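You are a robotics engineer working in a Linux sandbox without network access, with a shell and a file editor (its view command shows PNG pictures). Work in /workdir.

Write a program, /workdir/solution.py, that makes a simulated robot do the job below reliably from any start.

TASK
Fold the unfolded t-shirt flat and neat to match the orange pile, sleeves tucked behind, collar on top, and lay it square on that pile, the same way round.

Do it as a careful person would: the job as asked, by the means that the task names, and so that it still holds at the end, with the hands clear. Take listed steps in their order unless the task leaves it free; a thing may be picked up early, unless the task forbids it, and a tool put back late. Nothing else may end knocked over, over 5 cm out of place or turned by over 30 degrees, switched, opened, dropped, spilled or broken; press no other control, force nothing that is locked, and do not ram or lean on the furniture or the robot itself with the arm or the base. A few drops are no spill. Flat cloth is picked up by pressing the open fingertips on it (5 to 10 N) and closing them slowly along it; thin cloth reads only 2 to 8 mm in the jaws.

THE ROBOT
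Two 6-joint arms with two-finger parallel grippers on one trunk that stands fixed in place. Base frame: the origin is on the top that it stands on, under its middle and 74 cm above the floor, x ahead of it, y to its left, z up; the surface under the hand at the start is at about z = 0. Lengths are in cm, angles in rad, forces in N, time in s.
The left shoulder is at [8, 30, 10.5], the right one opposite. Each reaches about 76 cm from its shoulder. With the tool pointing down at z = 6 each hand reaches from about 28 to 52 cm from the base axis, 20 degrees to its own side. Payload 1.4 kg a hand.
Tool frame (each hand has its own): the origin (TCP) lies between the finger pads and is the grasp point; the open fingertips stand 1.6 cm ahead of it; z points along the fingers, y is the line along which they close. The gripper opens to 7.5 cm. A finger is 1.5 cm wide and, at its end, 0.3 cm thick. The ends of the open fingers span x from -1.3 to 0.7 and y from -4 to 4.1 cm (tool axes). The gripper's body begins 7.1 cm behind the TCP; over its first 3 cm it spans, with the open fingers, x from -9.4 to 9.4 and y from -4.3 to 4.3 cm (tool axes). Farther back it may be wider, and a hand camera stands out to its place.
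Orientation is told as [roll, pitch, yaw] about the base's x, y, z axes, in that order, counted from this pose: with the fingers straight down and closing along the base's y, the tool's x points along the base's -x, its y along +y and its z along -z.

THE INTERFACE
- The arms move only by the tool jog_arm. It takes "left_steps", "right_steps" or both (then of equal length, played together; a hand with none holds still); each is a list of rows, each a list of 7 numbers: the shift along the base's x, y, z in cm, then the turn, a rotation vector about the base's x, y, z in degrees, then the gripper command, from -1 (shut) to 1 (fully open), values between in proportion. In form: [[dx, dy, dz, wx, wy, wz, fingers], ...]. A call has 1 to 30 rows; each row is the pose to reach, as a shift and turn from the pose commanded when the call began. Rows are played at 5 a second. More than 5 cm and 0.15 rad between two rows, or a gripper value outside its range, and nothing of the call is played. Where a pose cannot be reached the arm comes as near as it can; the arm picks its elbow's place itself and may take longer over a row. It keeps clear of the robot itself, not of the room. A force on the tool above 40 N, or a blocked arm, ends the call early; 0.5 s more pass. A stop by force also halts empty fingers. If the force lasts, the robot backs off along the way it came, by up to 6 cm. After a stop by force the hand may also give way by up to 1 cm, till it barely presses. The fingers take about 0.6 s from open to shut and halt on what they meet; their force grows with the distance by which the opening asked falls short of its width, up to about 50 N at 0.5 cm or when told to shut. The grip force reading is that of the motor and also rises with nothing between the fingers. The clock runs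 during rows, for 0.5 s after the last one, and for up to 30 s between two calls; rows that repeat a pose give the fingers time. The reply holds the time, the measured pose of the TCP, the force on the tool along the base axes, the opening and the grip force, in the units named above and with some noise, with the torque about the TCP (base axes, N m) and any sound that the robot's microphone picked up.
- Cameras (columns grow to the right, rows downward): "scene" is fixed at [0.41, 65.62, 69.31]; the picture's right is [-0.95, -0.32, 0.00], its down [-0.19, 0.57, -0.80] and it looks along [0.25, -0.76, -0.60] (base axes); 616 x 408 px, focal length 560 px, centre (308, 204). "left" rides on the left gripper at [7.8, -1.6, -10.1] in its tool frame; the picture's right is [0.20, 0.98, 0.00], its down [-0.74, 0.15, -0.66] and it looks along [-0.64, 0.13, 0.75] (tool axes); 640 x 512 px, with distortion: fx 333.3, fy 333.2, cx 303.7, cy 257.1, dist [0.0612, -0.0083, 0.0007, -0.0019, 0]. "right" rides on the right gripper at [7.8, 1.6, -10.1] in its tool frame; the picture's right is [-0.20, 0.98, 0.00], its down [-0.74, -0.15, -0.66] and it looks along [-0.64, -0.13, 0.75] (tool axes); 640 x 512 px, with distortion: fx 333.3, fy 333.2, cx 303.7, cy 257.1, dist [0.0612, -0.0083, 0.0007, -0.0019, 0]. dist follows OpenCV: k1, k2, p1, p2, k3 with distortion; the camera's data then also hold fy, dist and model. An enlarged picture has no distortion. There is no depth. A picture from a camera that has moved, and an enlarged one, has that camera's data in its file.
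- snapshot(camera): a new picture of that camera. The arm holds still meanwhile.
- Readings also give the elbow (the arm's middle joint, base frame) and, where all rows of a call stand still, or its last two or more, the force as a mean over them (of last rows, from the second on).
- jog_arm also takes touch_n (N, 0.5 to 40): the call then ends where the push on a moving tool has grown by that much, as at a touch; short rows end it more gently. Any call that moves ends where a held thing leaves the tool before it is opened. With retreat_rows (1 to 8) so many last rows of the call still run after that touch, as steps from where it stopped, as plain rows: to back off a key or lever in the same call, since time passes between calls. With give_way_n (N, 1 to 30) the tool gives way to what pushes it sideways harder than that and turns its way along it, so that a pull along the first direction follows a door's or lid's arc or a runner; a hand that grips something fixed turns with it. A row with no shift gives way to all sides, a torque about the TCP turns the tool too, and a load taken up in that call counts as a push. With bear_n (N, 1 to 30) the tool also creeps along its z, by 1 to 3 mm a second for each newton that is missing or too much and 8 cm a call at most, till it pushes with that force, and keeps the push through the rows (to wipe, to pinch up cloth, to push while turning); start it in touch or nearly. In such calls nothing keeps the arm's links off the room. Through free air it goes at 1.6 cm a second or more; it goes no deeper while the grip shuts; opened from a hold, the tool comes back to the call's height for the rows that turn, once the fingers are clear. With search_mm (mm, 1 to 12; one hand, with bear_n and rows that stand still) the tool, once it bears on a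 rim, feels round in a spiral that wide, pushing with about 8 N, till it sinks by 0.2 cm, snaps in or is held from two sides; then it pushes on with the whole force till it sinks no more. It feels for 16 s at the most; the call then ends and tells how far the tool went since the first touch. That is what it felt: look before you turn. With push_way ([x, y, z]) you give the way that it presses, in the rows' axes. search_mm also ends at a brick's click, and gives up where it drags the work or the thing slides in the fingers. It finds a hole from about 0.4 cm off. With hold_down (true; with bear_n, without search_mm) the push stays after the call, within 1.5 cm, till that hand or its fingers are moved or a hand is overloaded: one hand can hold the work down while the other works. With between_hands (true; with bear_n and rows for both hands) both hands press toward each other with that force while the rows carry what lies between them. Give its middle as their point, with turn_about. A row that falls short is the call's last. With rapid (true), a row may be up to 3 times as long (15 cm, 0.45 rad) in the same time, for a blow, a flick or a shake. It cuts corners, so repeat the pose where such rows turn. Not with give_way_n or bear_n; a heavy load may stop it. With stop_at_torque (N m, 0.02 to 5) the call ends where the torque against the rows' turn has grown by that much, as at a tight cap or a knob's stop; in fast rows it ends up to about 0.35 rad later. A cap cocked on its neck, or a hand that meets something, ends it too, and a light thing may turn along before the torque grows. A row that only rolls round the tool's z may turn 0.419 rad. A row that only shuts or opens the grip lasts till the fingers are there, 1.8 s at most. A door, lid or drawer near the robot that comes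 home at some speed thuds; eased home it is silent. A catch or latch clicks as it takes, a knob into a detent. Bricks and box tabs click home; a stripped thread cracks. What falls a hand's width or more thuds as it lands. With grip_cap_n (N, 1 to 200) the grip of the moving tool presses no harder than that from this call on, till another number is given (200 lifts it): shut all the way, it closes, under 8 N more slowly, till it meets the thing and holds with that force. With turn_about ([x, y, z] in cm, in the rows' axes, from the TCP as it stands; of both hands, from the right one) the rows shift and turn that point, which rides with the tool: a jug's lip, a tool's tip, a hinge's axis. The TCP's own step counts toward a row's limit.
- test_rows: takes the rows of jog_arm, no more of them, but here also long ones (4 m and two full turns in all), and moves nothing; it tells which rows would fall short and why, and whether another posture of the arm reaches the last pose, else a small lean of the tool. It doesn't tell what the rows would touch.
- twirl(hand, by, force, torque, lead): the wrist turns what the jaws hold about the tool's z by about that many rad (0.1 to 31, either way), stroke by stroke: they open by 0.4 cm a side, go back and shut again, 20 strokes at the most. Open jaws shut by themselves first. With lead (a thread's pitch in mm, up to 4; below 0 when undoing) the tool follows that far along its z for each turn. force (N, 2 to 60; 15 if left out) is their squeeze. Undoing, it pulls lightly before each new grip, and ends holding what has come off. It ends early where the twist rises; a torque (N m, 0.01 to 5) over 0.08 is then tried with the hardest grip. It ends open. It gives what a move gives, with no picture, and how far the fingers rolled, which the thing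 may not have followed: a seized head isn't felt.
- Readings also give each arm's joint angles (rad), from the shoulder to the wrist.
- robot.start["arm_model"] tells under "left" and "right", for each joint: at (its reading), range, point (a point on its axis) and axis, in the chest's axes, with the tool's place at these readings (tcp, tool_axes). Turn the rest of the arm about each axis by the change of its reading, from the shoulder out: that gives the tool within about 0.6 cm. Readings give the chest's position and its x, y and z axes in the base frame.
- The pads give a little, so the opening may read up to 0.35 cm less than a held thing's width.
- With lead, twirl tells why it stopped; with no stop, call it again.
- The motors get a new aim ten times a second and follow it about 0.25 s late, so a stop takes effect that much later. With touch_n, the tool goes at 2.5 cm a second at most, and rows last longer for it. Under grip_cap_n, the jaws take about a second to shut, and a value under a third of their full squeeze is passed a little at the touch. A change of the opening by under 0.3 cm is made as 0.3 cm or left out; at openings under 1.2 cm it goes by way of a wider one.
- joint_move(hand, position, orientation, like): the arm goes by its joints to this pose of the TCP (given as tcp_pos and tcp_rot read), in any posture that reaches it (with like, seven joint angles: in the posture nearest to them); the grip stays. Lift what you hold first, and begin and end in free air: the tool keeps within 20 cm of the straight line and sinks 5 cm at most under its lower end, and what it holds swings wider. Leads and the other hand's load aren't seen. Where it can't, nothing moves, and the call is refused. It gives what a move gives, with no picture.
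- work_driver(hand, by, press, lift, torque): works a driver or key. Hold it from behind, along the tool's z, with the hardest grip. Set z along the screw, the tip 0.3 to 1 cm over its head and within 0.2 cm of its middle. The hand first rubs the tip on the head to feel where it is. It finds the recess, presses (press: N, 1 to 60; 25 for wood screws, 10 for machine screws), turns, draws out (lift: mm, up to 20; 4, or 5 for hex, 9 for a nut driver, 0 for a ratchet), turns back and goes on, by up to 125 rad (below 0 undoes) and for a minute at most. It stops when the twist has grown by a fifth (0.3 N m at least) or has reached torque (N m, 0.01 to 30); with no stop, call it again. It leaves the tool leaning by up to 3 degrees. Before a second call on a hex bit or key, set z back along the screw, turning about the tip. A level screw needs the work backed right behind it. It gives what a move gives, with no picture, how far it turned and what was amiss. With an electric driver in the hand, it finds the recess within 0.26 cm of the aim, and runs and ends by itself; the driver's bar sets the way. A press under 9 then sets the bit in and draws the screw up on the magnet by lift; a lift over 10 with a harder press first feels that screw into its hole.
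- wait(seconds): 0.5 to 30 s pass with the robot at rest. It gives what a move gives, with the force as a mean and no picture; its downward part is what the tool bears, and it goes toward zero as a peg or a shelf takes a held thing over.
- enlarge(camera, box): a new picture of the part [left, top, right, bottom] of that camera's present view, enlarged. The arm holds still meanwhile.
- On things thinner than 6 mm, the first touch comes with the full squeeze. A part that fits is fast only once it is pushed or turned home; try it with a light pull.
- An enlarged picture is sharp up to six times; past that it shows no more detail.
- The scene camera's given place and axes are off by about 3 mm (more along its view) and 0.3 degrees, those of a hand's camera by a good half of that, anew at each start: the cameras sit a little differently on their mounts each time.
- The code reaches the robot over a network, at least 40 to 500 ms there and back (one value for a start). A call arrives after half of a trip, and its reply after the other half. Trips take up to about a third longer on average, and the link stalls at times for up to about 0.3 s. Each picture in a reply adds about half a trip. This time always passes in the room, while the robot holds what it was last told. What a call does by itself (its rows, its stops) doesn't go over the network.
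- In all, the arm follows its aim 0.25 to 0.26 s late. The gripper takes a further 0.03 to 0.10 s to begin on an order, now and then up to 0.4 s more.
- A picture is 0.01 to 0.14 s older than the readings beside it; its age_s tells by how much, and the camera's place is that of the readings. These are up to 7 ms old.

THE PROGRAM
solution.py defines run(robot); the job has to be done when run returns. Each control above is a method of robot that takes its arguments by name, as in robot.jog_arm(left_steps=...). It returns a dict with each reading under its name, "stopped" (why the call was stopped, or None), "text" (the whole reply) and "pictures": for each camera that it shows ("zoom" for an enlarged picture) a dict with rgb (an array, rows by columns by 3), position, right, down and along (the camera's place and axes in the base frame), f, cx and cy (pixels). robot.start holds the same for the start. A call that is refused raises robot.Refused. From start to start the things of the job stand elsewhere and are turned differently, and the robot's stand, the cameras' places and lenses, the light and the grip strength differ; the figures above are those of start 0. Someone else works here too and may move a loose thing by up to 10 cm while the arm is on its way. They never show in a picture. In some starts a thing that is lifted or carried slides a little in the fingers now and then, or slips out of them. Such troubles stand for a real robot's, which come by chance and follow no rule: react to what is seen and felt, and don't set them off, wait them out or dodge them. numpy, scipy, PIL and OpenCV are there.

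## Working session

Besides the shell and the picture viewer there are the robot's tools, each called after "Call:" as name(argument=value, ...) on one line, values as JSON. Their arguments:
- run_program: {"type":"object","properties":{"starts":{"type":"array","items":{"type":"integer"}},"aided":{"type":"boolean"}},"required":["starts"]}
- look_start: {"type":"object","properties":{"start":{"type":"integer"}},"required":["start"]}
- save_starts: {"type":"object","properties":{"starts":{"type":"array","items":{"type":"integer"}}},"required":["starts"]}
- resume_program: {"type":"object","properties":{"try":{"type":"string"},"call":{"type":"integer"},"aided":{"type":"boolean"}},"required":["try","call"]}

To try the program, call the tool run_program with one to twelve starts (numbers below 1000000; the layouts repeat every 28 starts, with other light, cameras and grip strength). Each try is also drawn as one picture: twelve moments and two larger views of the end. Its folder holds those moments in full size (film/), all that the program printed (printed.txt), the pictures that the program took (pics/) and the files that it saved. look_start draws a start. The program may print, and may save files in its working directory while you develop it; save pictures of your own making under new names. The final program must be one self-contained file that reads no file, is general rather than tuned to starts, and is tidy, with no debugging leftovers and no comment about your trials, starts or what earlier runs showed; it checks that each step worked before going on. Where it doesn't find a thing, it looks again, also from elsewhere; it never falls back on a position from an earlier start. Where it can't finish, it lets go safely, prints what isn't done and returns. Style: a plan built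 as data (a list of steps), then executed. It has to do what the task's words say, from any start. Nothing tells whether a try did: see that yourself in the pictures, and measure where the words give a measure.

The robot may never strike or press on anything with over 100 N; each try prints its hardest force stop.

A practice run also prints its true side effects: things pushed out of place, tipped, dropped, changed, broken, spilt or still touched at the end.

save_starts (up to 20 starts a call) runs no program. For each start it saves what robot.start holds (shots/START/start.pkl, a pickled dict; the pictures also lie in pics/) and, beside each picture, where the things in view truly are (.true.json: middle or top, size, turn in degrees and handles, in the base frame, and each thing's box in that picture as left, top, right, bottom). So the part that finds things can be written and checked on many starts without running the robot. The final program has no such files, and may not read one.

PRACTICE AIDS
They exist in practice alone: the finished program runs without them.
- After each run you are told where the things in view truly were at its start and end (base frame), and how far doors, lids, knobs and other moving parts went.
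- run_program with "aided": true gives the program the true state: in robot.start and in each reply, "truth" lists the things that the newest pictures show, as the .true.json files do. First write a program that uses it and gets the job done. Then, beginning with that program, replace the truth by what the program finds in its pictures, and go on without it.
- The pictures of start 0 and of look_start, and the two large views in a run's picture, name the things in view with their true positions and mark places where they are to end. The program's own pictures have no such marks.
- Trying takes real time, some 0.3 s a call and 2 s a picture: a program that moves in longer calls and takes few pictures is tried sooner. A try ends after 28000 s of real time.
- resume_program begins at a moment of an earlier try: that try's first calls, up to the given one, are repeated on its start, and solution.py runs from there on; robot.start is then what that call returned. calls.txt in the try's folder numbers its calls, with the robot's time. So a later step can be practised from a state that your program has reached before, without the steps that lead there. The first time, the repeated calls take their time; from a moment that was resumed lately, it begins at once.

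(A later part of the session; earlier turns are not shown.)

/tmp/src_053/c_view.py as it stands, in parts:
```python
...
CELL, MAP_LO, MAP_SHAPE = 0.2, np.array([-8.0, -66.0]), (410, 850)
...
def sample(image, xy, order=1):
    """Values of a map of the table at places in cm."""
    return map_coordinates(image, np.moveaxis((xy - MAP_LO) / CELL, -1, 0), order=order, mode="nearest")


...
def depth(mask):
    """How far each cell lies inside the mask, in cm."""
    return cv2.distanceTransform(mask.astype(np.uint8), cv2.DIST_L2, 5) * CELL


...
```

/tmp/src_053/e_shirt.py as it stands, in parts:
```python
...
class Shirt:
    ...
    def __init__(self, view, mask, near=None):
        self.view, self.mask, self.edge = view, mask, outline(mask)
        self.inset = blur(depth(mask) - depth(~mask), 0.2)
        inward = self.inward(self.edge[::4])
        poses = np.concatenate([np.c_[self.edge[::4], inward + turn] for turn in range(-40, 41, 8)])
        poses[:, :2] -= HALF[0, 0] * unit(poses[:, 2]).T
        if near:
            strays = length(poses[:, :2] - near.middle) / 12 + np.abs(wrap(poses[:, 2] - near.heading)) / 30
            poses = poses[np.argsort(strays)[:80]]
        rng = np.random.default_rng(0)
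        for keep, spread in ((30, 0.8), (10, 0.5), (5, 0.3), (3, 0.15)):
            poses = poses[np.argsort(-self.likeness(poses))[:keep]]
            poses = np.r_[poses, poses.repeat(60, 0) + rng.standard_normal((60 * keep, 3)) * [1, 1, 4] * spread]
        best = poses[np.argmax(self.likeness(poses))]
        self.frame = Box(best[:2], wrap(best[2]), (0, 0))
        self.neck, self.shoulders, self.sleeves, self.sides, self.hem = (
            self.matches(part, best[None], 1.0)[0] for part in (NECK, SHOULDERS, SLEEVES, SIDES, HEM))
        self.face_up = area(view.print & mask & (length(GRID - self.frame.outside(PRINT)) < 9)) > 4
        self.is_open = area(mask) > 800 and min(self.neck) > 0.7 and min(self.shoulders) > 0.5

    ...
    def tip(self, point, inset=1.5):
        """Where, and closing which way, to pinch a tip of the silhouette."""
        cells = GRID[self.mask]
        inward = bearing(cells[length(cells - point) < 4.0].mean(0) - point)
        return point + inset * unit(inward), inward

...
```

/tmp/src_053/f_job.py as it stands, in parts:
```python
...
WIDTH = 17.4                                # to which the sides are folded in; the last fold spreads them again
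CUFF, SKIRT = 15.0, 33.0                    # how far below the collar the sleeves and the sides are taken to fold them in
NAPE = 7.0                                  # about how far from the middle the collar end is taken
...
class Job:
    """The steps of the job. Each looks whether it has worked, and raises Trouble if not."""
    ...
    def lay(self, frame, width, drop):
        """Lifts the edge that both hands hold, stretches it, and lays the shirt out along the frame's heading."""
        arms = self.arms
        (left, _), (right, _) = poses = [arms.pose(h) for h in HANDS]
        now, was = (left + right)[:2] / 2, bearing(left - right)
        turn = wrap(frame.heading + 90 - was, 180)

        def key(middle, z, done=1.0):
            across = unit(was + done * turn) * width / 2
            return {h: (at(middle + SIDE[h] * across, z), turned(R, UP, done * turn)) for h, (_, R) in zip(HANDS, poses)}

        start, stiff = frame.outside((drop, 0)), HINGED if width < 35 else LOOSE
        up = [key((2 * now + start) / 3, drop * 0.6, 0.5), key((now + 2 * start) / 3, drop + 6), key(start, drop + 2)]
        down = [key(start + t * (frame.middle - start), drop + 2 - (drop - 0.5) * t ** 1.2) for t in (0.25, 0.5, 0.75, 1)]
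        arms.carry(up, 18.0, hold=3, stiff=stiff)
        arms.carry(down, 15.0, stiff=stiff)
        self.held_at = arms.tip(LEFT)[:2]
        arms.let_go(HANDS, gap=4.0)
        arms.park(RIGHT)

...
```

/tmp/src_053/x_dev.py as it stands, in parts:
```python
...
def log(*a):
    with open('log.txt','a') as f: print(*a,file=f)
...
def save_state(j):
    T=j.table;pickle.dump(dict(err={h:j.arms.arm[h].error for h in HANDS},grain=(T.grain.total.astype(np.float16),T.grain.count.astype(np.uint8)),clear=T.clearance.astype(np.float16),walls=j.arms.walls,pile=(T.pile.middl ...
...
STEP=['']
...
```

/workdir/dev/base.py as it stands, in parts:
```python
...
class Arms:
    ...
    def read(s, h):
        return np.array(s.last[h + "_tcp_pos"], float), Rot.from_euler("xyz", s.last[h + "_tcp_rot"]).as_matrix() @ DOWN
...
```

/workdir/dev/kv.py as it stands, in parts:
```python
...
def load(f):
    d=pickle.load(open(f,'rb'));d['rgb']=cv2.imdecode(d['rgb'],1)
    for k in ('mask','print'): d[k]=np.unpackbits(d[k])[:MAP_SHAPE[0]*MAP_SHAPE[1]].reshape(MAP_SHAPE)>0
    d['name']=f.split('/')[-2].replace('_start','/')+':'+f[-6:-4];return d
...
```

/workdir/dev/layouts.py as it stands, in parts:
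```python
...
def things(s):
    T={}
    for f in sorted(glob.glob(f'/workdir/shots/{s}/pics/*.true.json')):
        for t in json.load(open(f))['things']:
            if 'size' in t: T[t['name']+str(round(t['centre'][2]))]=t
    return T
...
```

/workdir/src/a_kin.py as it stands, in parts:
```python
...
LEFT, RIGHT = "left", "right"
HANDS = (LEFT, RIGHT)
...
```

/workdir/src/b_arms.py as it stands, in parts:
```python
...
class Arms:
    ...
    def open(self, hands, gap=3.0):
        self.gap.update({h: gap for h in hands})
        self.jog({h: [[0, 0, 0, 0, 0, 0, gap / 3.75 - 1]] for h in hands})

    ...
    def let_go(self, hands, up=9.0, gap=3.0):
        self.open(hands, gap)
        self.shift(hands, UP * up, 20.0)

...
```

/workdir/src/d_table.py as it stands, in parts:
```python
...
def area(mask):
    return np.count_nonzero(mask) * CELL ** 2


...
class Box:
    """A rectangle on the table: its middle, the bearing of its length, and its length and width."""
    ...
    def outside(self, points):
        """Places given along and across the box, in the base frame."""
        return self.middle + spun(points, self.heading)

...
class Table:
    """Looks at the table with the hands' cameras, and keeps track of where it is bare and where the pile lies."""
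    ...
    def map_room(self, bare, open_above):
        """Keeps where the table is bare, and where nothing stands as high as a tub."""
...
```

```bash
cd /workdir && cat src/g_plan.py src/x_dev.py; cat /tmp/e6.py; cat dev/state.py; cat dev/fake.py; cat dev/layouts.py; cat /tmp/c3.py; cat mk.sh; cat dev/lib.py
```

```text
# ------------------------------------------------------------------------------------------------ the plan

Step = namedtuple("Step", "name action arguments back_to remedy", defaults=((), "draw it out", None))

PLAN = [
    Step("survey the table", Job.survey, back_to="survey the table"),
    Step("take the shirt out of the tub", Job.take_out, back_to="take the shirt out of the tub"),
    Step("draw it out", Job.draw_out, back_to="take the shirt out of the tub"),
    Step("spread it by its ends", Job.spread),
    Step("lay it flat, face down", Job.lay_flat),
    Step("fold the left side in", Job.fold_hem, (1,)),
    Step("fold the left sleeve in", Job.fold_sleeve, (1, False)),
    Step("fold the right side in", Job.fold_hem, (-1,)),
    Step("fold the right sleeve in", Job.fold_sleeve, (-1, True)),
    Step("check that the sides are straight", Job.check_strip),
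    Step("fold it in half", Job.fold_in_half),
    Step("check that it is neat", Job.check_pack),
    Step("find the pile", Job.find_pile, back_to="check that it is neat"),
    Step("lay it on the pile", Job.stack, remedy=Job.take_back),
    Step("square it on the pile", Job.square_up, remedy=Job.take_back),
]
MOST_SETBACKS, LATEST = 25, 3600.0


def attempt(job, name, action, *arguments):
    """Does one action. If it fails, tells why and lets go of what the hands hold."""
    try:
        action(job, *arguments)
        return True
    except (Trouble, job.arms.robot.Refused) as trouble:
        print(f"{job.arms.last['time']:.0f} s, {name}: {trouble}")
        job.arms.release()
        return False


def run(robot):
    job, names = Job(robot), [step.name for step in PLAN]
    index = setbacks = 0
    while index < len(PLAN):
        step = PLAN[index]
        if attempt(job, step.name, step.action, *step.arguments):
            index += 1
            continue
        setbacks += 1
        if setbacks > MOST_SETBACKS or job.arms.last["time"] > LATEST:
            print("Not done:", "; ".join(names[index:]))
            return
        if step.remedy:
            attempt(job, "take it back", step.remedy)
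        index = names.index(step.back_to)

import time, pickle, traceback
def log(*a):
    with open('log.txt','a') as f: print(*a,file=f)
_jog=Arms.jog
def jog(self,rows,**o):
    t=time.time();t0=self.last['time'];aim={h:np.array(self.last[h+'_tcp_pos'])+r[-1][:3] for h,r in rows.items()}
    _jog(self,rows,**o)
    for h in rows: log(f"t={self.last['time']} real {time.time()-t:.0f}/{self.last['time']-t0:.1f}",h[0],'tip',self.tip(h).round(1),'err',(self.last[h+'_tcp_pos']-aim[h]).round(1),'q',self.joints(h).round(2),'F',self.last[h+'_force'],'gap',self.last[h+'_finger_gap'],self.last[h+'_grip_force'])
    extra=[l for l in self.last['text'].split('\n') if not l.startswith(('left_','right_','time','chest','left joints','right joints','hardest','stops so'))]
    if extra: log('   >>',extra)
Arms.jog=jog
L_,R_=HANDS
A=lambda *v:np.array(v,float)
TRUTH={};NV=[0]
_snap=Table.snapshot
def snapshot(self,h):
    rb=self.arms.robot
    class W:
        def snapshot(s,camera):
            r=rb.snapshot(camera=camera)
            for t in r.get('truth',[]): TRUTH[t['name']]=t
            return r
    self.arms.robot=W()
    try: p=_snap(self,h)
    finally: self.arms.robot=rb
    if self.grain: log('   align',(p.arm.pose(p.q,p.error)[0]-p.arm.pose(p.q)[0]).round(1),'eye',p.eye.round(0))
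    return p
Table.snapshot=snapshot
def keep(tag,view,mask,frame=None,box=None):
    NV[0]+=1;t=TRUTH.get('orange t-shirt',{})
    log('   KEEP',NV[0],tag,{k:t.get(k) for k in ('own_corners','neck','lies_open','top_z')})
    pickle.dump(dict(tag=tag,rgb=cv2.imencode('.png',np.uint8(view.rgb.clip(0,255)))[1],mask=np.packbits(mask),print=np.packbits(view.print),truth=dict(TRUTH),lines=([(frame.outside(PATTERN),(0,255,255))] if frame else [])+([(box.corners()[[0,1,2,3,0]],(0,255,255))] if box else [])),open(f'view{NV[0]:02d}.pkl','wb'))
def save_state(j):
    T=j.table;pickle.dump(dict(err={h:j.arms.arm[h].error for h in HANDS},grain=(T.grain.total.astype(np.float16),T.grain.count.astype(np.uint8)),clear=T.clearance.astype(np.float16),walls=j.arms.walls,pile=(T.pile.middle,T.pile.heading,T.pile.size)),open('state.pkl','wb'))
def resumed(robot,state):
    import base64,zlib
    if isinstance(state,dict): state=state[min(state,key=lambda t:abs(t-robot.start.get('time',0)))]
    d=pickle.loads(zlib.decompress(base64.b85decode(state)))
    j=Job(robot);a=j.arms;T=j.table;a.last=robot.wait(seconds=0.5)
    a.gap={h:(0 if a.last[h+'_finger_gap']<1.2 else a.last[h+'_finger_gap']) for h in HANDS}
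    for h in HANDS: a.arm[h].error=np.array(d['err'][h])
    G=T.grain=Grain([]);G.count=np.frombuffer(d['known'],np.uint8).reshape(MAP_SHAPE).astype(np.float32);G.total=np.frombuffer(d['mean'],np.int8).reshape(MAP_SHAPE).astype(np.float32)/200;G.mean,G.known=G.total.copy(),G.count.copy()
    free=np.frombuffer(d['free'],np.uint8).reshape(MAP_SHAPE)>0;T.clearance=depth(free)-depth(~free);a.room=lambda xy:np.maximum(sample(T.clearance,xy),0);a.walls=d['walls'];T.pile=Box(*d['pile'])
    return j
def zoom(a,box=(290,0,470,170)): a.robot.enlarge(camera='scene',box=list(box))
_cal=calibrate
def calibrate(arms,scenes,pictures):
    out=[]
    for p in scenes+pictures:
        d=dict(p.data);d['png']=cv2.imencode('.png',d.pop('rgb'))[1];k=p.arm.h if p.arm else 'scene';out.append(dict(kind=k,pic=d,q={k:p.q}))
    pickle.dump(out,open('survey.pkl','wb'))
    return _cal(arms,scenes,pictures)
STEP=['']
_look=Job.look
def look(self,z=0.6,near=None):
    s=_look(self,z,near);keep(STEP[0],s.view,s.mask,s.frame)
    log('   fit',s.frame.middle.round(1),round(s.frame.heading),*[np.round(x,2) for x in (s.neck,s.shoulders,s.sleeves,s.sides,s.hem)],'up',s.face_up,'open',s.is_open,round(area(s.mask)))
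    if STEP[0] in('fold_sleeve','fold_hem','lay_flat') and s.is_open|(STEP[0]!='lay_flat'): 
        try: log('   spans',np.array([s.span(l) for l in (6,12.5,14.5,20,26,32,38.5)]).T.round(1).tolist())
        except Trouble: pass
    return s
Job.look=look
_hem=Job.hem_ahead
def hem_ahead(self,strip):
    r=_hem(self,strip);log('   hem',r);return r
Job.hem_ahead=hem_ahead
_fs=Table.find_stack
def find_stack(self,guess,height,apart_from=None):
    v,m=_fs(self,guess,height,apart_from);b=Box.around(m,guess.heading);pr=v.print&m
    if STEP[0]!='find_pile': keep(STEP[0],v,m,box=self.pile if STEP[0]=='square_up' else b)
    log('   stack',b.middle.round(1),round(b.heading),b.size.round(1),'fill',round(area(m&b.cells())/b.size.prod(),2),'print',round(area(pr)),pr.any() and b.inside(GRID[pr].mean(0)).round(1),'rel',self.pile.inside(b.middle).round(1));return v,m
Table.find_stack=find_stack
_att=attempt
def attempt(job,name,action,*a):
    STEP[0]=action.__name__;log('STEP',STEP[0],a,job.arms.last['time'])
    def act(job,*a):
        try: action(job,*a)
        except Exception as e: log('TROUBLE',STEP[0],repr(e),'line',[f.name for f in traceback.extract_tb(e.__traceback__)][2:]);raise
    r=_att(job,name,act,*a)
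    if r and STEP[0]=='survey': save_state(job)
    return r
def steps(j,first,last=None):
    N=[s.action.__name__ for s in PLAN]
    for s in PLAN[N.index(first):(len(N)-N[::-1].index(last) if last else None)]:
        if not attempt(j,s.name,s.action,*s.arguments): return False
    return True
LATEST=900
_run=run
_req=Job.require
def require(self,good,passable,trouble):
    if STEP[0]=='lay_flat' or not passable: return _req(self,good,passable,trouble)
    if not good: log('   WOULD REJECT',trouble);print('would reject',trouble)
Job.require=require
def run(robot):
    global SKIRT
    SKIRT=(31.0,34.5)[int(robot.start['pictures']['scene']['rgb'].sum())%2];log('SKIRT',SKIRT)
    _run(robot)
# prints STATE=... for a run folder
import sys,pickle,zlib,base64,numpy as np
d=pickle.load(open(sys.argv[1]+'/state.pkl','rb'));t,c=d['grain']
o=dict(err={h:e.tolist() for h,e in d['err'].items()},known=(c>0).astype(np.uint8).tobytes(),mean=np.int8(np.round(t/np.maximum(c,1)*200)).tobytes(),free=(d['clear']>0).astype(np.uint8).tobytes(),walls=tuple(map(float,d['walls'])),pile=(d['pile'][0].tolist(),float(d['pile'][1]),d['pile'][2].tolist()))
print('STATE=%r'%base64.b85encode(zlib.compress(pickle.dumps(o),9)).decode())
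# kinematic stand-in for dry runs
import sys,numpy as np,os,pickle
sys.path.insert(0,'/workdir');os.makedirs('/tmp/fake',exist_ok=True);os.chdir('/tmp/fake');open('log.txt','w').close()
import solution as S
from solution import *
class Fake:
    class Refused(Exception):pass
    def __init__(s,q=None):
        s.t=0;s.arm={h:Arm(h) for h in HANDS};s.q=q or {h:np.array([0,.435,1.265,1.447,0,0]) for h in HANDS};s.q={LEFT:np.array([.9,.3,1,1.3,0,0]),RIGHT:np.array([.3,.2,1,1.3,0,0])};s.g={h:7.5 for h in HANDS}
        s.pics=pickle.load(open('/workdir/shots/0/start.pkl','rb'))['pictures'];s.start=s.r()
    def r(s):
        d={'time':round(s.t,1),'stopped':None,'text':'time','pictures':dict(s.pics,zoom=s.pics['scene'])}
        for h,q in s.q.items():
            tip,R=s.arm[h].read_pose(q);S_=SIDE[h]
            d.update({h+'_tcp_pos':tip-1.6*R[:,2],h+'_joint angles':[-S_*q[0],q[1],0,q[2],q[3],S_*q[4]+np.pi/2,S_*q[5]],h+'_finger_gap':max(.3,s.g[h]),h+'_force':0,h+'_grip_force':0})
        return d
    def jog_arm(s,**k):
        for h in HANDS:
            if h+'_steps' in k:
                n=len(k[h+'_steps']);assert n<=30
                tip,R=s.arm[h].read_pose(s.q[h]);p=tip-1.6*R[:,2]
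                for r in np.array(k[h+'_steps']):
                    Rw=Rot.from_rotvec(r[3:6],degrees=True).as_matrix()@R;tw=p+r[:3]+1.6*Rw[:,2]
                    def f(q):
                        t,RR=s.arm[h].read_pose(q);return np.r_[t-tw,20*Rot.from_matrix(RR@Rw.T).as_rotvec()]
                    o=least_squares(f,np.clip(s.q[h],Q_LO+1e-4,Q_HI-1e-4),bounds=(Q_LO,Q_HI),xtol=1e-4,ftol=1e-4);s.q[h]=o.x
                    if o.cost>.1: log('   FAKE short',o.cost)
                s.g[h]=(r[6]+1)*3.75
        s.t+=n*.2+.5
        return s.r()
    def wait(s,**k):return s.r()
    snapshot=enlarge=wait
if __name__=='__main__':
    import time;t=time.time()
    try: run(Fake())
    finally: print(open('log.txt').read(),time.time()-t)
import json,glob,numpy as np,cv2,pickle
def things(s):
    T={}
    for f in sorted(glob.glob(f'/workdir/shots/{s}/pics/*.true.json')):
        for t in json.load(open(f))['things']:
            if 'size' in t: T[t['name']+str(round(t['centre'][2]))]=t
    return T
def rect(t):
    a=np.radians(t['yaw']);u=np.array([np.cos(a),np.sin(a)]);v=np.array([-u[1],u[0]])
    return np.array([np.array(t['centre'][:2])+i*u*t['size'][0]/2+j*v*t['size'][1]/2 for i,j in ((1,1),(1,-1),(-1,-1),(-1,1))])
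if __name__=='__main__':
    S=5;ims={o:np.full((85*S,150*S,3),255,np.uint8) for o in (0,10,20)}
    px=lambda P:np.int32(np.c_[(100-P[:,1])*S,(75-P[:,0])*S])
    for s in range(28):
        T=things(s)
        o=10 if s in (1,7,9,17,26) else 20 if s in (2,5,13,15,16,18,24) else 0
        for k,t in T.items():
            cv2.polylines(ims[o],[px(rect(t))],True,(0,120,255) if 'folded' in k else (90,90,90),1)
        print(s,o,[(k[:7],t['centre'][:2],t['yaw']) for k,t in T.items() if 'laundry' in k or k.endswith('shirt3')])
    for o,im in ims.items():
        for y in (30,-30):
            for r in (22,60): cv2.circle(im,tuple(map(int,px(np.array([[6,y]]))[0])),r*S,(0,160,0),1)
        for x in range(0,71,10):
            for y in range(-40,101,10): cv2.circle(im,tuple(map(int,px(np.array([[x,y]]))[0])),1,(255,0,0),-1)
            cv2.putText(im,str(x),(0,(75-x)*S),0,.35,(255,0,0))
        for y in range(-40,101,10): cv2.putText(im,str(y),((100-y)*S,10),0,.35,(255,0,0))
    cv2.imwrite('/tmp/m.png',np.vstack([np.hstack([ims[0],ims[10]]),np.hstack([ims[20],ims[20]*0])]))
import sys,re,glob;sys.path.insert(0,'/workdir/dev')
from lib import *
ALL=[31,34,36,37,39,40,42,43,44,46,47,52]
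def pics(s):
    L=survey(s,'053');arm={h:Arm(h) for h in HANDS};E,err,T=pickle.load(open(f'/tmp/cal{s}.pkl','rb'))
    for h in HANDS: arm[h].error=err[h]
    S=[Picture(e['pic']) for e in L if e['kind']=='scene'];P=[Picture(e['pic'],arm[e['kind']],e['q'][e['kind']]) for e in L if e['kind']!='scene']
    for p,e in zip(S+P,E): p.place(e)
    return arm,S,P,T
if __name__=='__main__':
  I=[];N=[]
  for s in ALL:
    arm,S,P,T=pics(s);B=[]
    for z in (0,6.5):
        bare=np.zeros(MAP_SHAPE,bool)
        for p in S+P:
            wood=p.from_above(p.wood,z=z)[0]>0.9
            bare|=grown(grown(wood,-0.6),0.6)&(length(GRID-p.eye[:2])<2*(p.eye[2]-z))
        B.append(bare)
    im=np.dstack([B[0]*200,B[1]*200,B[1]*200]).astype(np.uint8).copy()
    for n,t in T.items():
        if 'yaw' in t: cv2.polylines(im,[px(Box(t['centre'][:2],t['yaw'],t['size'][:2]).corners())],True,(255,255,0),1)
    I.append(show(im,(-7,73,-55,90)));N.append(s)
  sheet(I,3,660,labels=N)
#!/bin/bash
# usage: mk.sh < experiment.py
cd /workdir; cat src/[a-w]_*.py src/x_dev.py - > solution.py
import sys,glob;sys.path.insert(0,'/workdir/dev')
from sv import *
exec(''.join(open(f).read() for f in sorted(glob.glob('/workdir/src/[a-w]_*.py'))))
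def show(im,box=None):
    im=im[::-1,::-1]
    if box is not None:
        x0,x1,y0,y1=box;H,W=MAP_SHAPE
        im=im[H-int((x1-MAP_LO[0])/CELL):H-int((x0-MAP_LO[0])/CELL),W-int((y1-MAP_LO[1])/CELL):W-int((y0-MAP_LO[1])/CELL)]
    return np.ascontiguousarray(np.clip(im,0,255).astype(np.uint8))
def px(P): return np.int32(np.round(((np.asarray(P)-MAP_LO)/CELL)[...,::-1]))
```

```bash
cd /workdir && python dev/layouts.py | head -30; python - <<'E'
import sys;sys.path.insert(0,'/workdir/dev')
from layouts import *
for s in (0,1,2): print(s,{k:(t['centre'],t['size'],t['yaw']) for k,t in things(s).items()})
E
grep -E "^STEP|^TROUBLE|WOULD" runs/053_start31/log.txt | head -30; python - <<'E'
import pickle,glob
for f in sorted(glob.glob('/workdir/runs/053_*/state.pkl')):
    d=pickle.load(open(f,'rb'));print(f[-20:],d['walls'],d['pile'])
E
```

```text
0 0 [('laundry', [20.7, 0.0], -95.0)]
1 10 [('laundry', [21.6, -11.1], -102.0)]
2 20 [('laundry', [21.7, -25.0], -96.0)]
3 0 [('laundry', [19.2, -3.1], -110.0)]
4 0 [('laundry', [21.4, -3.5], -104.0)]
5 20 [('folded ', [26.3, 40.1], -86.0), ('laundry', [21.8, -21.4], -89.0)]
6 0 [('laundry', [20.8, -3.4], -76.0)]
7 10 [('laundry', [23.6, -17.1], -96.0), ('folded ', [21.9, 50.7], -72.0)]
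8 0 [('laundry', [19.7, -0.9], -81.0)]
9 10 [('laundry', [20.9, -12.5], -95.0)]
10 0 [('laundry', [19.2, -2.2], -75.0)]
11 0 [('laundry', [19.0, -4.7], -85.0)]
12 0 [('laundry', [20.5, -4.1], -103.0)]
13 20 [('laundry', [21.3, -26.9], -88.0)]
14 0 [('laundry', [20.4, -7.5], -78.0)]
15 20 [('laundry', [22.3, -26.7], -86.0)]
16 20 [('folded ', [26.0, 42.2], -93.0), ('laundry', [23.3, -19.5], -84.0)]
17 10 [('laundry', [22.9, -13.1], -97.0), ('folded ', [21.8, 50.8], -64.0)]
18 20 [('folded ', [27.1, 41.3], -90.0), ('laundry', [22.4, -25.1], -82.0)]
19 0 [('laundry', [21.7, -3.1], -98.0)]
20 0 [('laundry', [19.8, -4.3], -107.0)]
21 0 [('laundry', [20.4, -6.2], -94.0)]
22 0 [('laundry', [19.4, -4.5], -105.0)]
23 0 [('laundry', [21.2, -0.9], -77.0)]
24 20 [('laundry', [21.5, -25.2], -84.0), ('folded ', [19.0, 53.4], -91.0)]
25 0 [('laundry', [21.2, -7.8], -77.0)]
26 10 [('laundry', [22.5, -18.1], -87.0)]
27 0 [('laundry', [20.6, -8.0], -81.0)]
0 {'napkin tub3': ([43.3, -24.5, 3.0], [28.0, 16.6, 6.0], -90.0), 'laundry tub4': ([20.7, 0.0, 3.5], [28.0, 16.6, 7.0], -95.0)}
1 {'napkin tub3': ([43.3, -34.5, 3.0], [28.0, 16.6, 6.0], -90.0), 'laundry tub4': ([21.6, -11.1, 3.5], [28.0, 16.6, 7.0], -102.0)}
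2 {'napkin tub3': ([43.3, -44.5, 3.0], [28.0, 16.6, 6.0], -90.0), 'laundry tub4': ([21.7, -25.0, 3.5], [28.0, 16.6, 7.0], -96.0), 'towel tub3': ([43.3, 67.5, 3.0], [22.0, 16.6, 6.0], -90.0)}
STEP survey () 0.0
STEP take_out () 79.9
STEP draw_out () 138.1
STEP spread () 174.5
STEP lay_flat () 221.6
STEP fold_hem (1,) 268.0
STEP fold_sleeve (1, False) 291.4
STEP fold_hem (-1,) 314.0
STEP fold_sleeve (-1, True) 338.6
STEP check_strip () 361.3
STEP fold_in_half () 361.3
TROUBLE fold_in_half Trouble('the pinch caught nothing') line ['pinch']
STEP draw_out () 394.5
STEP spread () 490.2
STEP lay_flat () 544.4
TROUBLE lay_flat Trouble('the shirt does not lie open and face down') line []
STEP draw_out () 587.0
STEP spread () 677.6
TROUBLE spread Trouble('the shirt did not fall open') line []
STEP draw_out () 742.3
STEP spread () 795.8
TROUBLE spread Trouble('the shirt lies face up') line []
STEP draw_out () 844.1
STEP spread () 899.2
STEP lay_flat () 939.8
TROUBLE lay_flat Trouble('the shirt does not lie open and face down') line []
53_start31/state.pkl (np.float64(72.60000000000001), np.float64(-41.599999999999994)) (array([22.11831879, 62.07015743]), np.float64(3.6692430797394313), array([21.02746934, 17.69891538]))
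53_start34/state.pkl (np.float64(72.60000000000001), np.float64(-42.0)) (array([18.44191566, 72.71353474]), np.float64(3.17670874569722), array([21.46348046, 18.36505656]))
53_start36/state.pkl (np.float64(72.0), np.float64(-42.599999999999994)) (array([17.66298547, 74.15401704]), np.float64(-0.6533258755151046), array([21.35482342, 18.17783633]))
53_start37/state.pkl (np.float64(72.2), np.float64(-52.4)) (array([18.62342721, 53.09327502]), np.float64(-14.025545843368452), array([21.05333628, 17.65612406]))
53_start39/state.pkl (np.float64(72.60000000000001), np.float64(-42.0)) (array([18.684714  , 73.96564892]), np.float64(-0.7211891305255893), array([21.41089155, 18.57284951]))
53_start40/state.pkl (np.float64(69.4), np.float64(-41.599999999999994)) (array([17.80013854, 69.29851065]), np.float64(0.014713034810570846), array([21.20203   , 18.19954539]))
53_start42/state.pkl (np.float64(72.2), np.float64(-42.0)) (array([17.50319649, 70.00480147]), np.float64(-0.0688309344483038), array([21.0062798 , 18.00014078]))
53_start43/state.pkl (np.float64(72.4), np.float64(-59.4)) (array([19.08796627, 52.33956393]), np.float64(1.0779224782118768), array([20.89514942, 17.54842523]))
53_start44/state.pkl (np.float64(72.60000000000001), np.float64(-60.0)) (array([26.43759063, 42.11657598]), np.float64(-3.3786004831113265), array([21.0598528 , 19.23630973]))
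53_start46/state.pkl (np.float64(69.2), np.float64(-59.2)) (array([26.29782913, 40.80323105]), np.float64(0.20619126978071378), array([20.98368422, 18.83695936]))
53_start47/state.pkl (np.float64(69.80000000000001), np.float64(-42.2)) (array([17.84809076, 72.39993887]), np.float64(0.0022570722958921152), array([20.70382035, 18.00022878]))
53_start52/state.pkl (np.float64(72.60000000000001), np.float64(-60.6)) (array([18.59288953, 54.55115723]), np.float64(-0.47993643883335846), array([21.16159608, 17.77009173]))
```

```bash
cd /workdir && python - <<'E'
import re
def sub(f,a,b,n=1):
    s=open(f).read();assert s.count(a)>=1,(f,a);open(f,'w').write(s.replace(a,b)) 
# dev harness
sub('src/x_dev.py',"clear=T.clearance.astype(np.float16),","maps=[np.packbits(m) for m in T._maps],")
sub('src/x_dev.py',"def save_state(j):","_mr=Table.map_room\ndef map_room(self,*m): self._maps=m;_mr(self,*m)\nTable.map_room=map_room\ndef save_state(j):")
sub('src/x_dev.py',"free=np.frombuffer(d['free'],np.uint8).reshape(MAP_SHAPE)>0;T.clearance=depth(free)-depth(~free);a.room=lambda xy:np.maximum(sample(T.clearance,xy),0);a.walls=d['walls'];T.pile=Box(*d['pile'])",
 "T.pile=Box(*d['pile']);T.map_room(*[np.frombuffer(d.get(k,d['free']),np.uint8).reshape(MAP_SHAPE)>0 for k in ('free','above')])")
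sub('dev/state.py',"free=(d['clear']>0).astype(np.uint8).tobytes(),","free=np.unpackbits(d['maps'][0])[:c.size].tobytes(),above=np.unpackbits(d['maps'][1])[:c.size].tobytes(),")
open('/tmp/e6.py','w').write('''LATEST=900
_req=Job.require
def require(self,good,passable,trouble):
    if STEP[0]=='lay_flat' or not passable: return _req(self,good,passable,trouble)
    if not good: log('   WOULD REJECT',trouble);print('would reject',trouble)
Job.require=require
''')
# shirt
sub('src/e_shirt.py',"self.is_open = area(mask) > 800 and min(self.neck) > 0.7 and min(self.shoulders) > 0.5",
 "self.is_open = area(mask) > 800 and min(self.neck) > 0.85 and min(self.shoulders) > 0.6 and max(self.sleeves) > 0.45")
sub('src/f_job.py',"CUFF, SKIRT = 15.0, 33.0","CUFF, SKIRT = 15.0, 34.5")
sub('src/f_job.py',"self.held_at = arms.tip(LEFT)[:2]\n        arms.let_go(HANDS","self.held_at = frame.outside((-100, 0))\n        arms.let_go(HANDS")
E
cat /tmp/a1.py | head -30; cat /tmp/a5.py | head -30; cat dev/kv.py dev/kp.py
```

```text
import sys,re,glob;sys.path.insert(0,'/workdir/dev')
from lib import *
for f in sorted(glob.glob('/workdir/runs/053_start*/log.txt')):
    L=open(f).read().split('\n');on=False;rows=[]
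    for l in L:
        if l.startswith('STEP'): on='lay_flat' in l;rows=[]
        if not on: continue
        m=re.match(r't=(\S+) real \S+ (.) tip \[(.*?)\] err \[(.*?)\] q \[(.*?)\].*gap (\S+)',l)
        if m: rows.append((m[2],np.array(m[3].split(),float),np.array(m[5].split(),float),float(m[6])))
        if 'KEEP' in l:
            out=f.split('start')[1][:2]+':'+l.split()[1].ljust(3)
            P={}
            for h in 'lr':
                r=[x for x in rows if x[0]==h and 0.1<x[3]<1.0]
                if not r: continue
                arm=Arm(LEFT if h=='l' else RIGHT);P[h]=r
                for x in (r[0],r[-2],r[-1]):
                    R=arm.pose(x[2])[1];other=[y for y in rows if y[0]!=h and 0.1<y[3]<1]
                    k=[i for i,y in enumerate(r) if y is x][0];o=other[min(k,len(other)-1)][1]
                    d=(x[1]-o)*(1 if h=='l' else -1);hd=bearing(d)-90
                    z=spun(R[:2,2],-hd)
                    out+=f' [{wrap(bearing(R[:,1])-hd,180):4.0f} f{np.degrees(np.arcsin(z[0])):3.0f} s{np.degrees(np.arcsin(z[1])):3.0f}]'
                out+=f' g{r[0][3]:.2f} |'
            out+=' w '+' '.join(f"{length(P['l'][k][1]-P['r'][k][1]):.1f}" for k in (0,-2,-1))
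            print(out);rows=[]
import sys,re,glob;sys.path.insert(0,'/workdir/dev')
from kv import *
class V: pass
def shirt(d,near=None):
    v=V();v.print=d['print'];return Shirt(v,d['mask'],near)
I=[];N=[]
for r in sorted(glob.glob('/workdir/runs/053_start*')):
    D=[load(f) for f in sorted(glob.glob(r+'/view*.pkl'))]
    for a,b in zip(D,D[1:]):
        if b['tag']!='spread': continue
        e=outline(a['mask']);p=e[np.argmax(length(e-e.mean(0)))];q=e[np.argmax(length(e-p))];p=e[np.argmax(length(e-q))]
        s=shirt(b);t=a['truth']['orange t-shirt'];C=np.array(t['own_corners']+[t['neck']])[:,:2]
        ends=''.join('HhSsN'[np.argmin(length(C-x))]+f'{length(C-x).min():.0f} ' for x in sorted((p,q),key=lambda x:x[1]))
        k=np.argmax(s.sleeves+s.sides)
        print(b['name'][4:],f'len {length(p-q):.1f} area {area(a["mask"]):.0f}',ends,f'| {area(b["mask"]):.0f} neck {min(s.neck):.2f} sh {min(s.shoulders):.2f} sl {s.sleeves[k]:.2f} sd {s.sides[k]:.2f} print {area(b["print"]&b["mask"]):.0f}','UP' if s.face_up else '')
# sheet of kept views: kv.py run [cols] [width] [filter]
import sys;sys.path.insert(0,'/workdir/dev')
from lib import *
def load(f):
    d=pickle.load(open(f,'rb'));d['rgb']=cv2.imdecode(d['rgb'],1)
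    for k in ('mask','print'): d[k]=np.unpackbits(d[k])[:MAP_SHAPE[0]*MAP_SHAPE[1]].reshape(MAP_SHAPE)>0
    d['name']=f.split('/')[-2].replace('_start','/')+':'+f[-6:-4];return d
def draw(d,marks=True,box=None):
    im=d['rgb'].copy();t=d['truth'].get('orange t-shirt')
    if marks and t:
        for k,c in enumerate(t['own_corners']): cv2.circle(im,tuple(px(c[:2])),4,[(0,0,255),(0,200,255),(0,160,0),(150,255,0)][k],-1)
        cv2.circle(im,tuple(px(t['neck'][:2])),4,(255,255,255),-1)
    for P,c in d.get('lines',[]): cv2.polylines(im,[px(P)],False,c)
    if box is None:
        m=(GRID[d['mask']].min(0)+GRID[d['mask']].max(0))/2;x=np.clip(m[0],19,47);box=(x-26.5,x+26.5,m[1]-31,m[1]+31)
    return show(im,box)
if __name__=='__main__':
    F=sorted(f for r in sys.argv[1].split(',') for f in glob.glob(f'/workdir/runs/{r}*/view*.pkl'));D=[load(f) for f in F]
    if len(sys.argv)>4: D=[d for d in D if any(k in d['tag'] for k in sys.argv[4].split(','))]
    sheet([draw(d) for d in D],int(sys.argv[2]),int(sys.argv[3]),labels=[d['name'][4:]+' '+d['tag'] for d in D])
# kp.py cols width RUN:start:first-last ...  (bigger sheets, rotated upright, contrast raised)
import sys;sys.path.insert(0,'/workdir/dev')
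from kv import *
I=[];N=[]
for a in sys.argv[3:]:
    r,s,k=a.split(':');ks=[]
    for part in k.split(','):
        lo,_,hi=part.partition('-');ks+=range(int(lo),int(hi or lo)+1)
    for i in ks:
        f=f'/workdir/runs/{r}_start{s}/view{i:02d}.pkl'
        try: d=load(f)
        except FileNotFoundError: continue
        c=GRID[d['mask']];m=(c.min(0)+c.max(0))/2;h=max((c.max(0)-c.min(0)).max()/2+2.5,17);x=np.clip(m[0],h-7.8,73.8-h)
        g=d['rgb'].astype(np.float32);g=g*200/np.percentile(g[d['mask']][:,0],90);d['rgb']=np.uint8((g+.8*(g-blur(g,1.2))).clip(0,255))
        I.append(draw(d,True,(x-h,x+h,m[1]-h,m[1]+h)));N.append(d['name'][4:]+' '+d['tag'])
W=int(sys.argv[2]);sheet([cv2.resize(i,(W,W),interpolation=cv2.INTER_CUBIC) for i in I],int(sys.argv[1]),W,labels=N)
```

```bash
cd /workdir && python /tmp/a5.py 2>&1 | tail -70
```

```text
31:04 len 49.2 area 582 h1 s3  | 1005 neck 0.98 sh 0.94 sl 0.58 sd 0.90 print 0 
31:14 len 49.2 area 626 S1 H1  | 994 neck 0.99 sh 0.81 sl 0.56 sd 0.88 print 0 
31:19 len 48.1 area 594 S2 s3  | 1103 neck 0.84 sh 0.32 sl 0.08 sd 0.91 print 0 
31:22 len 48.1 area 433 H0 S3  | 1057 neck 1.00 sh 0.89 sl 0.64 sd 0.94 print 35 UP
31:25 len 47.2 area 462 S7 H1  | 843 neck 0.93 sh 0.86 sl 0.69 sd 0.01 print 0 
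34:05 len 48.5 area 569 H2 S1  | 855 neck 0.96 sh 0.64 sl 0.70 sd 0.18 print 0 
34:09 len 51.1 area 679 S1 H2  | 1018 neck 0.99 sh 0.81 sl 0.60 sd 0.89 print 0 
34:15 len 48.9 area 576 H0 S1  | 1013 neck 0.99 sh 0.85 sl 0.58 sd 0.90 print 35 UP
34:18 len 49.3 area 503 S2 H2  | 894 neck 0.97 sh 0.91 sl 0.58 sd 0.85 print 0 
36:05 len 47.0 area 548 s1 S2  | 1023 neck 0.83 sh 0.53 sl 0.13 sd 0.84 print 0 
36:08 len 48.0 area 602 s1 S2  | 943 neck 0.81 sh 0.55 sl 0.11 sd 0.87 print 0 
36:11 len 48.8 area 624 s1 S3  | 950 neck 0.86 sh 0.48 sl 0.10 sd 0.85 print 0 
36:14 len 48.8 area 642 S2 s1  | 963 neck 0.97 sh 0.88 sl 0.51 sd 0.03 print 0 
36:20 len 47.7 area 673 h1 N6  | 730 neck 0.85 sh 0.77 sl 0.47 sd 0.00 print 0 
36:23 len 48.7 area 585 s1 h1  | 919 neck 0.93 sh 0.10 sl 0.24 sd 0.00 print 27 UP
37:06 len 49.5 area 567 h0 s0  | 983 neck 0.98 sh 0.95 sl 0.59 sd 0.75 print 0 
37:11 len 51.4 area 561 S1 H1  | 1062 neck 0.96 sh 0.90 sl 0.77 sd 0.95 print 0 
39:04 len 48.7 area 648 h0 s3  | 1025 neck 0.95 sh 0.92 sl 0.56 sd 0.86 print 0 
40:05 len 48.7 area 647 s2 h2  | 912 neck 0.98 sh 0.73 sl 0.51 sd 0.84 print 12 UP
40:08 len 47.3 area 589 h1 s4  | 919 neck 0.99 sh 0.80 sl 0.54 sd 0.78 print 0 
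42:04 len 47.6 area 573 h0 s2  | 951 neck 0.95 sh 0.20 sl 0.39 sd 0.00 print 0 
42:07 len 48.3 area 675 N6 h1  | 828 neck 0.80 sh 0.61 sl 0.18 sd 0.00 print 0 
42:11 len 50.3 area 540 H0 S4  | 664 neck 0.87 sh 0.00 sl 0.56 sd 0.65 print 0 
42:14 len 51.2 area 562 S1 H1  | 1024 neck 0.97 sh 0.70 sl 0.66 sd 0.92 print 0 
43:05 len 49.4 area 537 H1 S3  | 597 neck 0.96 sh 0.30 sl 0.22 sd 0.00 print 0 
43:08 len 49.0 area 563 h1 s2  | 1155 neck 0.98 sh 0.92 sl 0.67 sd 0.85 print 0 
43:17 len 47.3 area 602 S0 s1  | 588 neck 0.96 sh 0.71 sl 0.21 sd 0.00 print 17 UP
43:21 len 49.2 area 568 S0 s1  | 1139 neck 0.71 sh 0.59 sl 0.25 sd 0.60 print 18 
43:25 len 48.9 area 572 H1 S2  | 1082 neck 0.98 sh 0.88 sl 0.73 sd 0.95 print 38 UP
44:04 len 48.1 area 706 S1 s0  | 1176 neck 0.80 sh 0.67 sl 0.41 sd 0.24 print 45 
44:10 len 49.6 area 640 S0 H0  | 863 neck 0.97 sh 0.89 sl 0.65 sd 0.77 print 0 
46:05 len 49.3 area 638 H1 S1  | 612 neck 0.95 sh 0.48 sl 0.54 sd 0.00 print 0 
46:08 len 49.4 area 572 S1 H1  | 944 neck 0.93 sh 0.82 sl 0.68 sd 0.88 print 0 
46:18 len 49.9 area 613 s1 h1  | 1193 neck 0.99 sh 0.85 sl 0.66 sd 0.93 print 31 UP
46:22 len 49.5 area 491 H1 S0  | 1046 neck 0.86 sh 0.72 sl 0.69 sd 0.93 print 31 UP
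46:25 len 48.2 area 564 N5 H2  | 637 neck 0.77 sh 0.68 sl 0.00 sd 0.32 print 14 
47:04 len 48.3 area 554 S2 s1  | 1113 neck 0.71 sh 0.58 sl 0.50 sd 0.70 print 16 
47:09 len 47.2 area 604 s1 h1  | 1059 neck 0.99 sh 0.85 sl 0.58 sd 0.82 print 35 UP
47:13 len 47.3 area 533 s1 S0  | 1197 neck 0.98 sh 0.23 sl 0.74 sd 0.00 print 0 
47:16 len 47.6 area 515 S1 H4  | 865 neck 0.82 sh 0.59 sl 0.10 sd 0.02 print 0 
47:19 len 49.0 area 593 S5 H1  | 900 neck 0.97 sh 0.88 sl 0.73 sd 0.61 print 0 
52:04 len 49.3 area 556 h0 s1  | 1003 neck 0.99 sh 0.92 sl 0.63 sd 0.88 print 0 
52:14 len 47.8 area 495 N2 H6  | 987 neck 0.91 sh 0.52 sl 0.36 sd 0.07 print 0 
52:17 len 47.5 area 593 H2 S3  | 608 neck 0.97 sh 0.47 sl 0.39 sd 0.04 print 0 
52:20 len 48.5 area 562 S1 H2  | 850 neck 0.98 sh 0.95 sl 0.70 sd 0.42 print 0 
```

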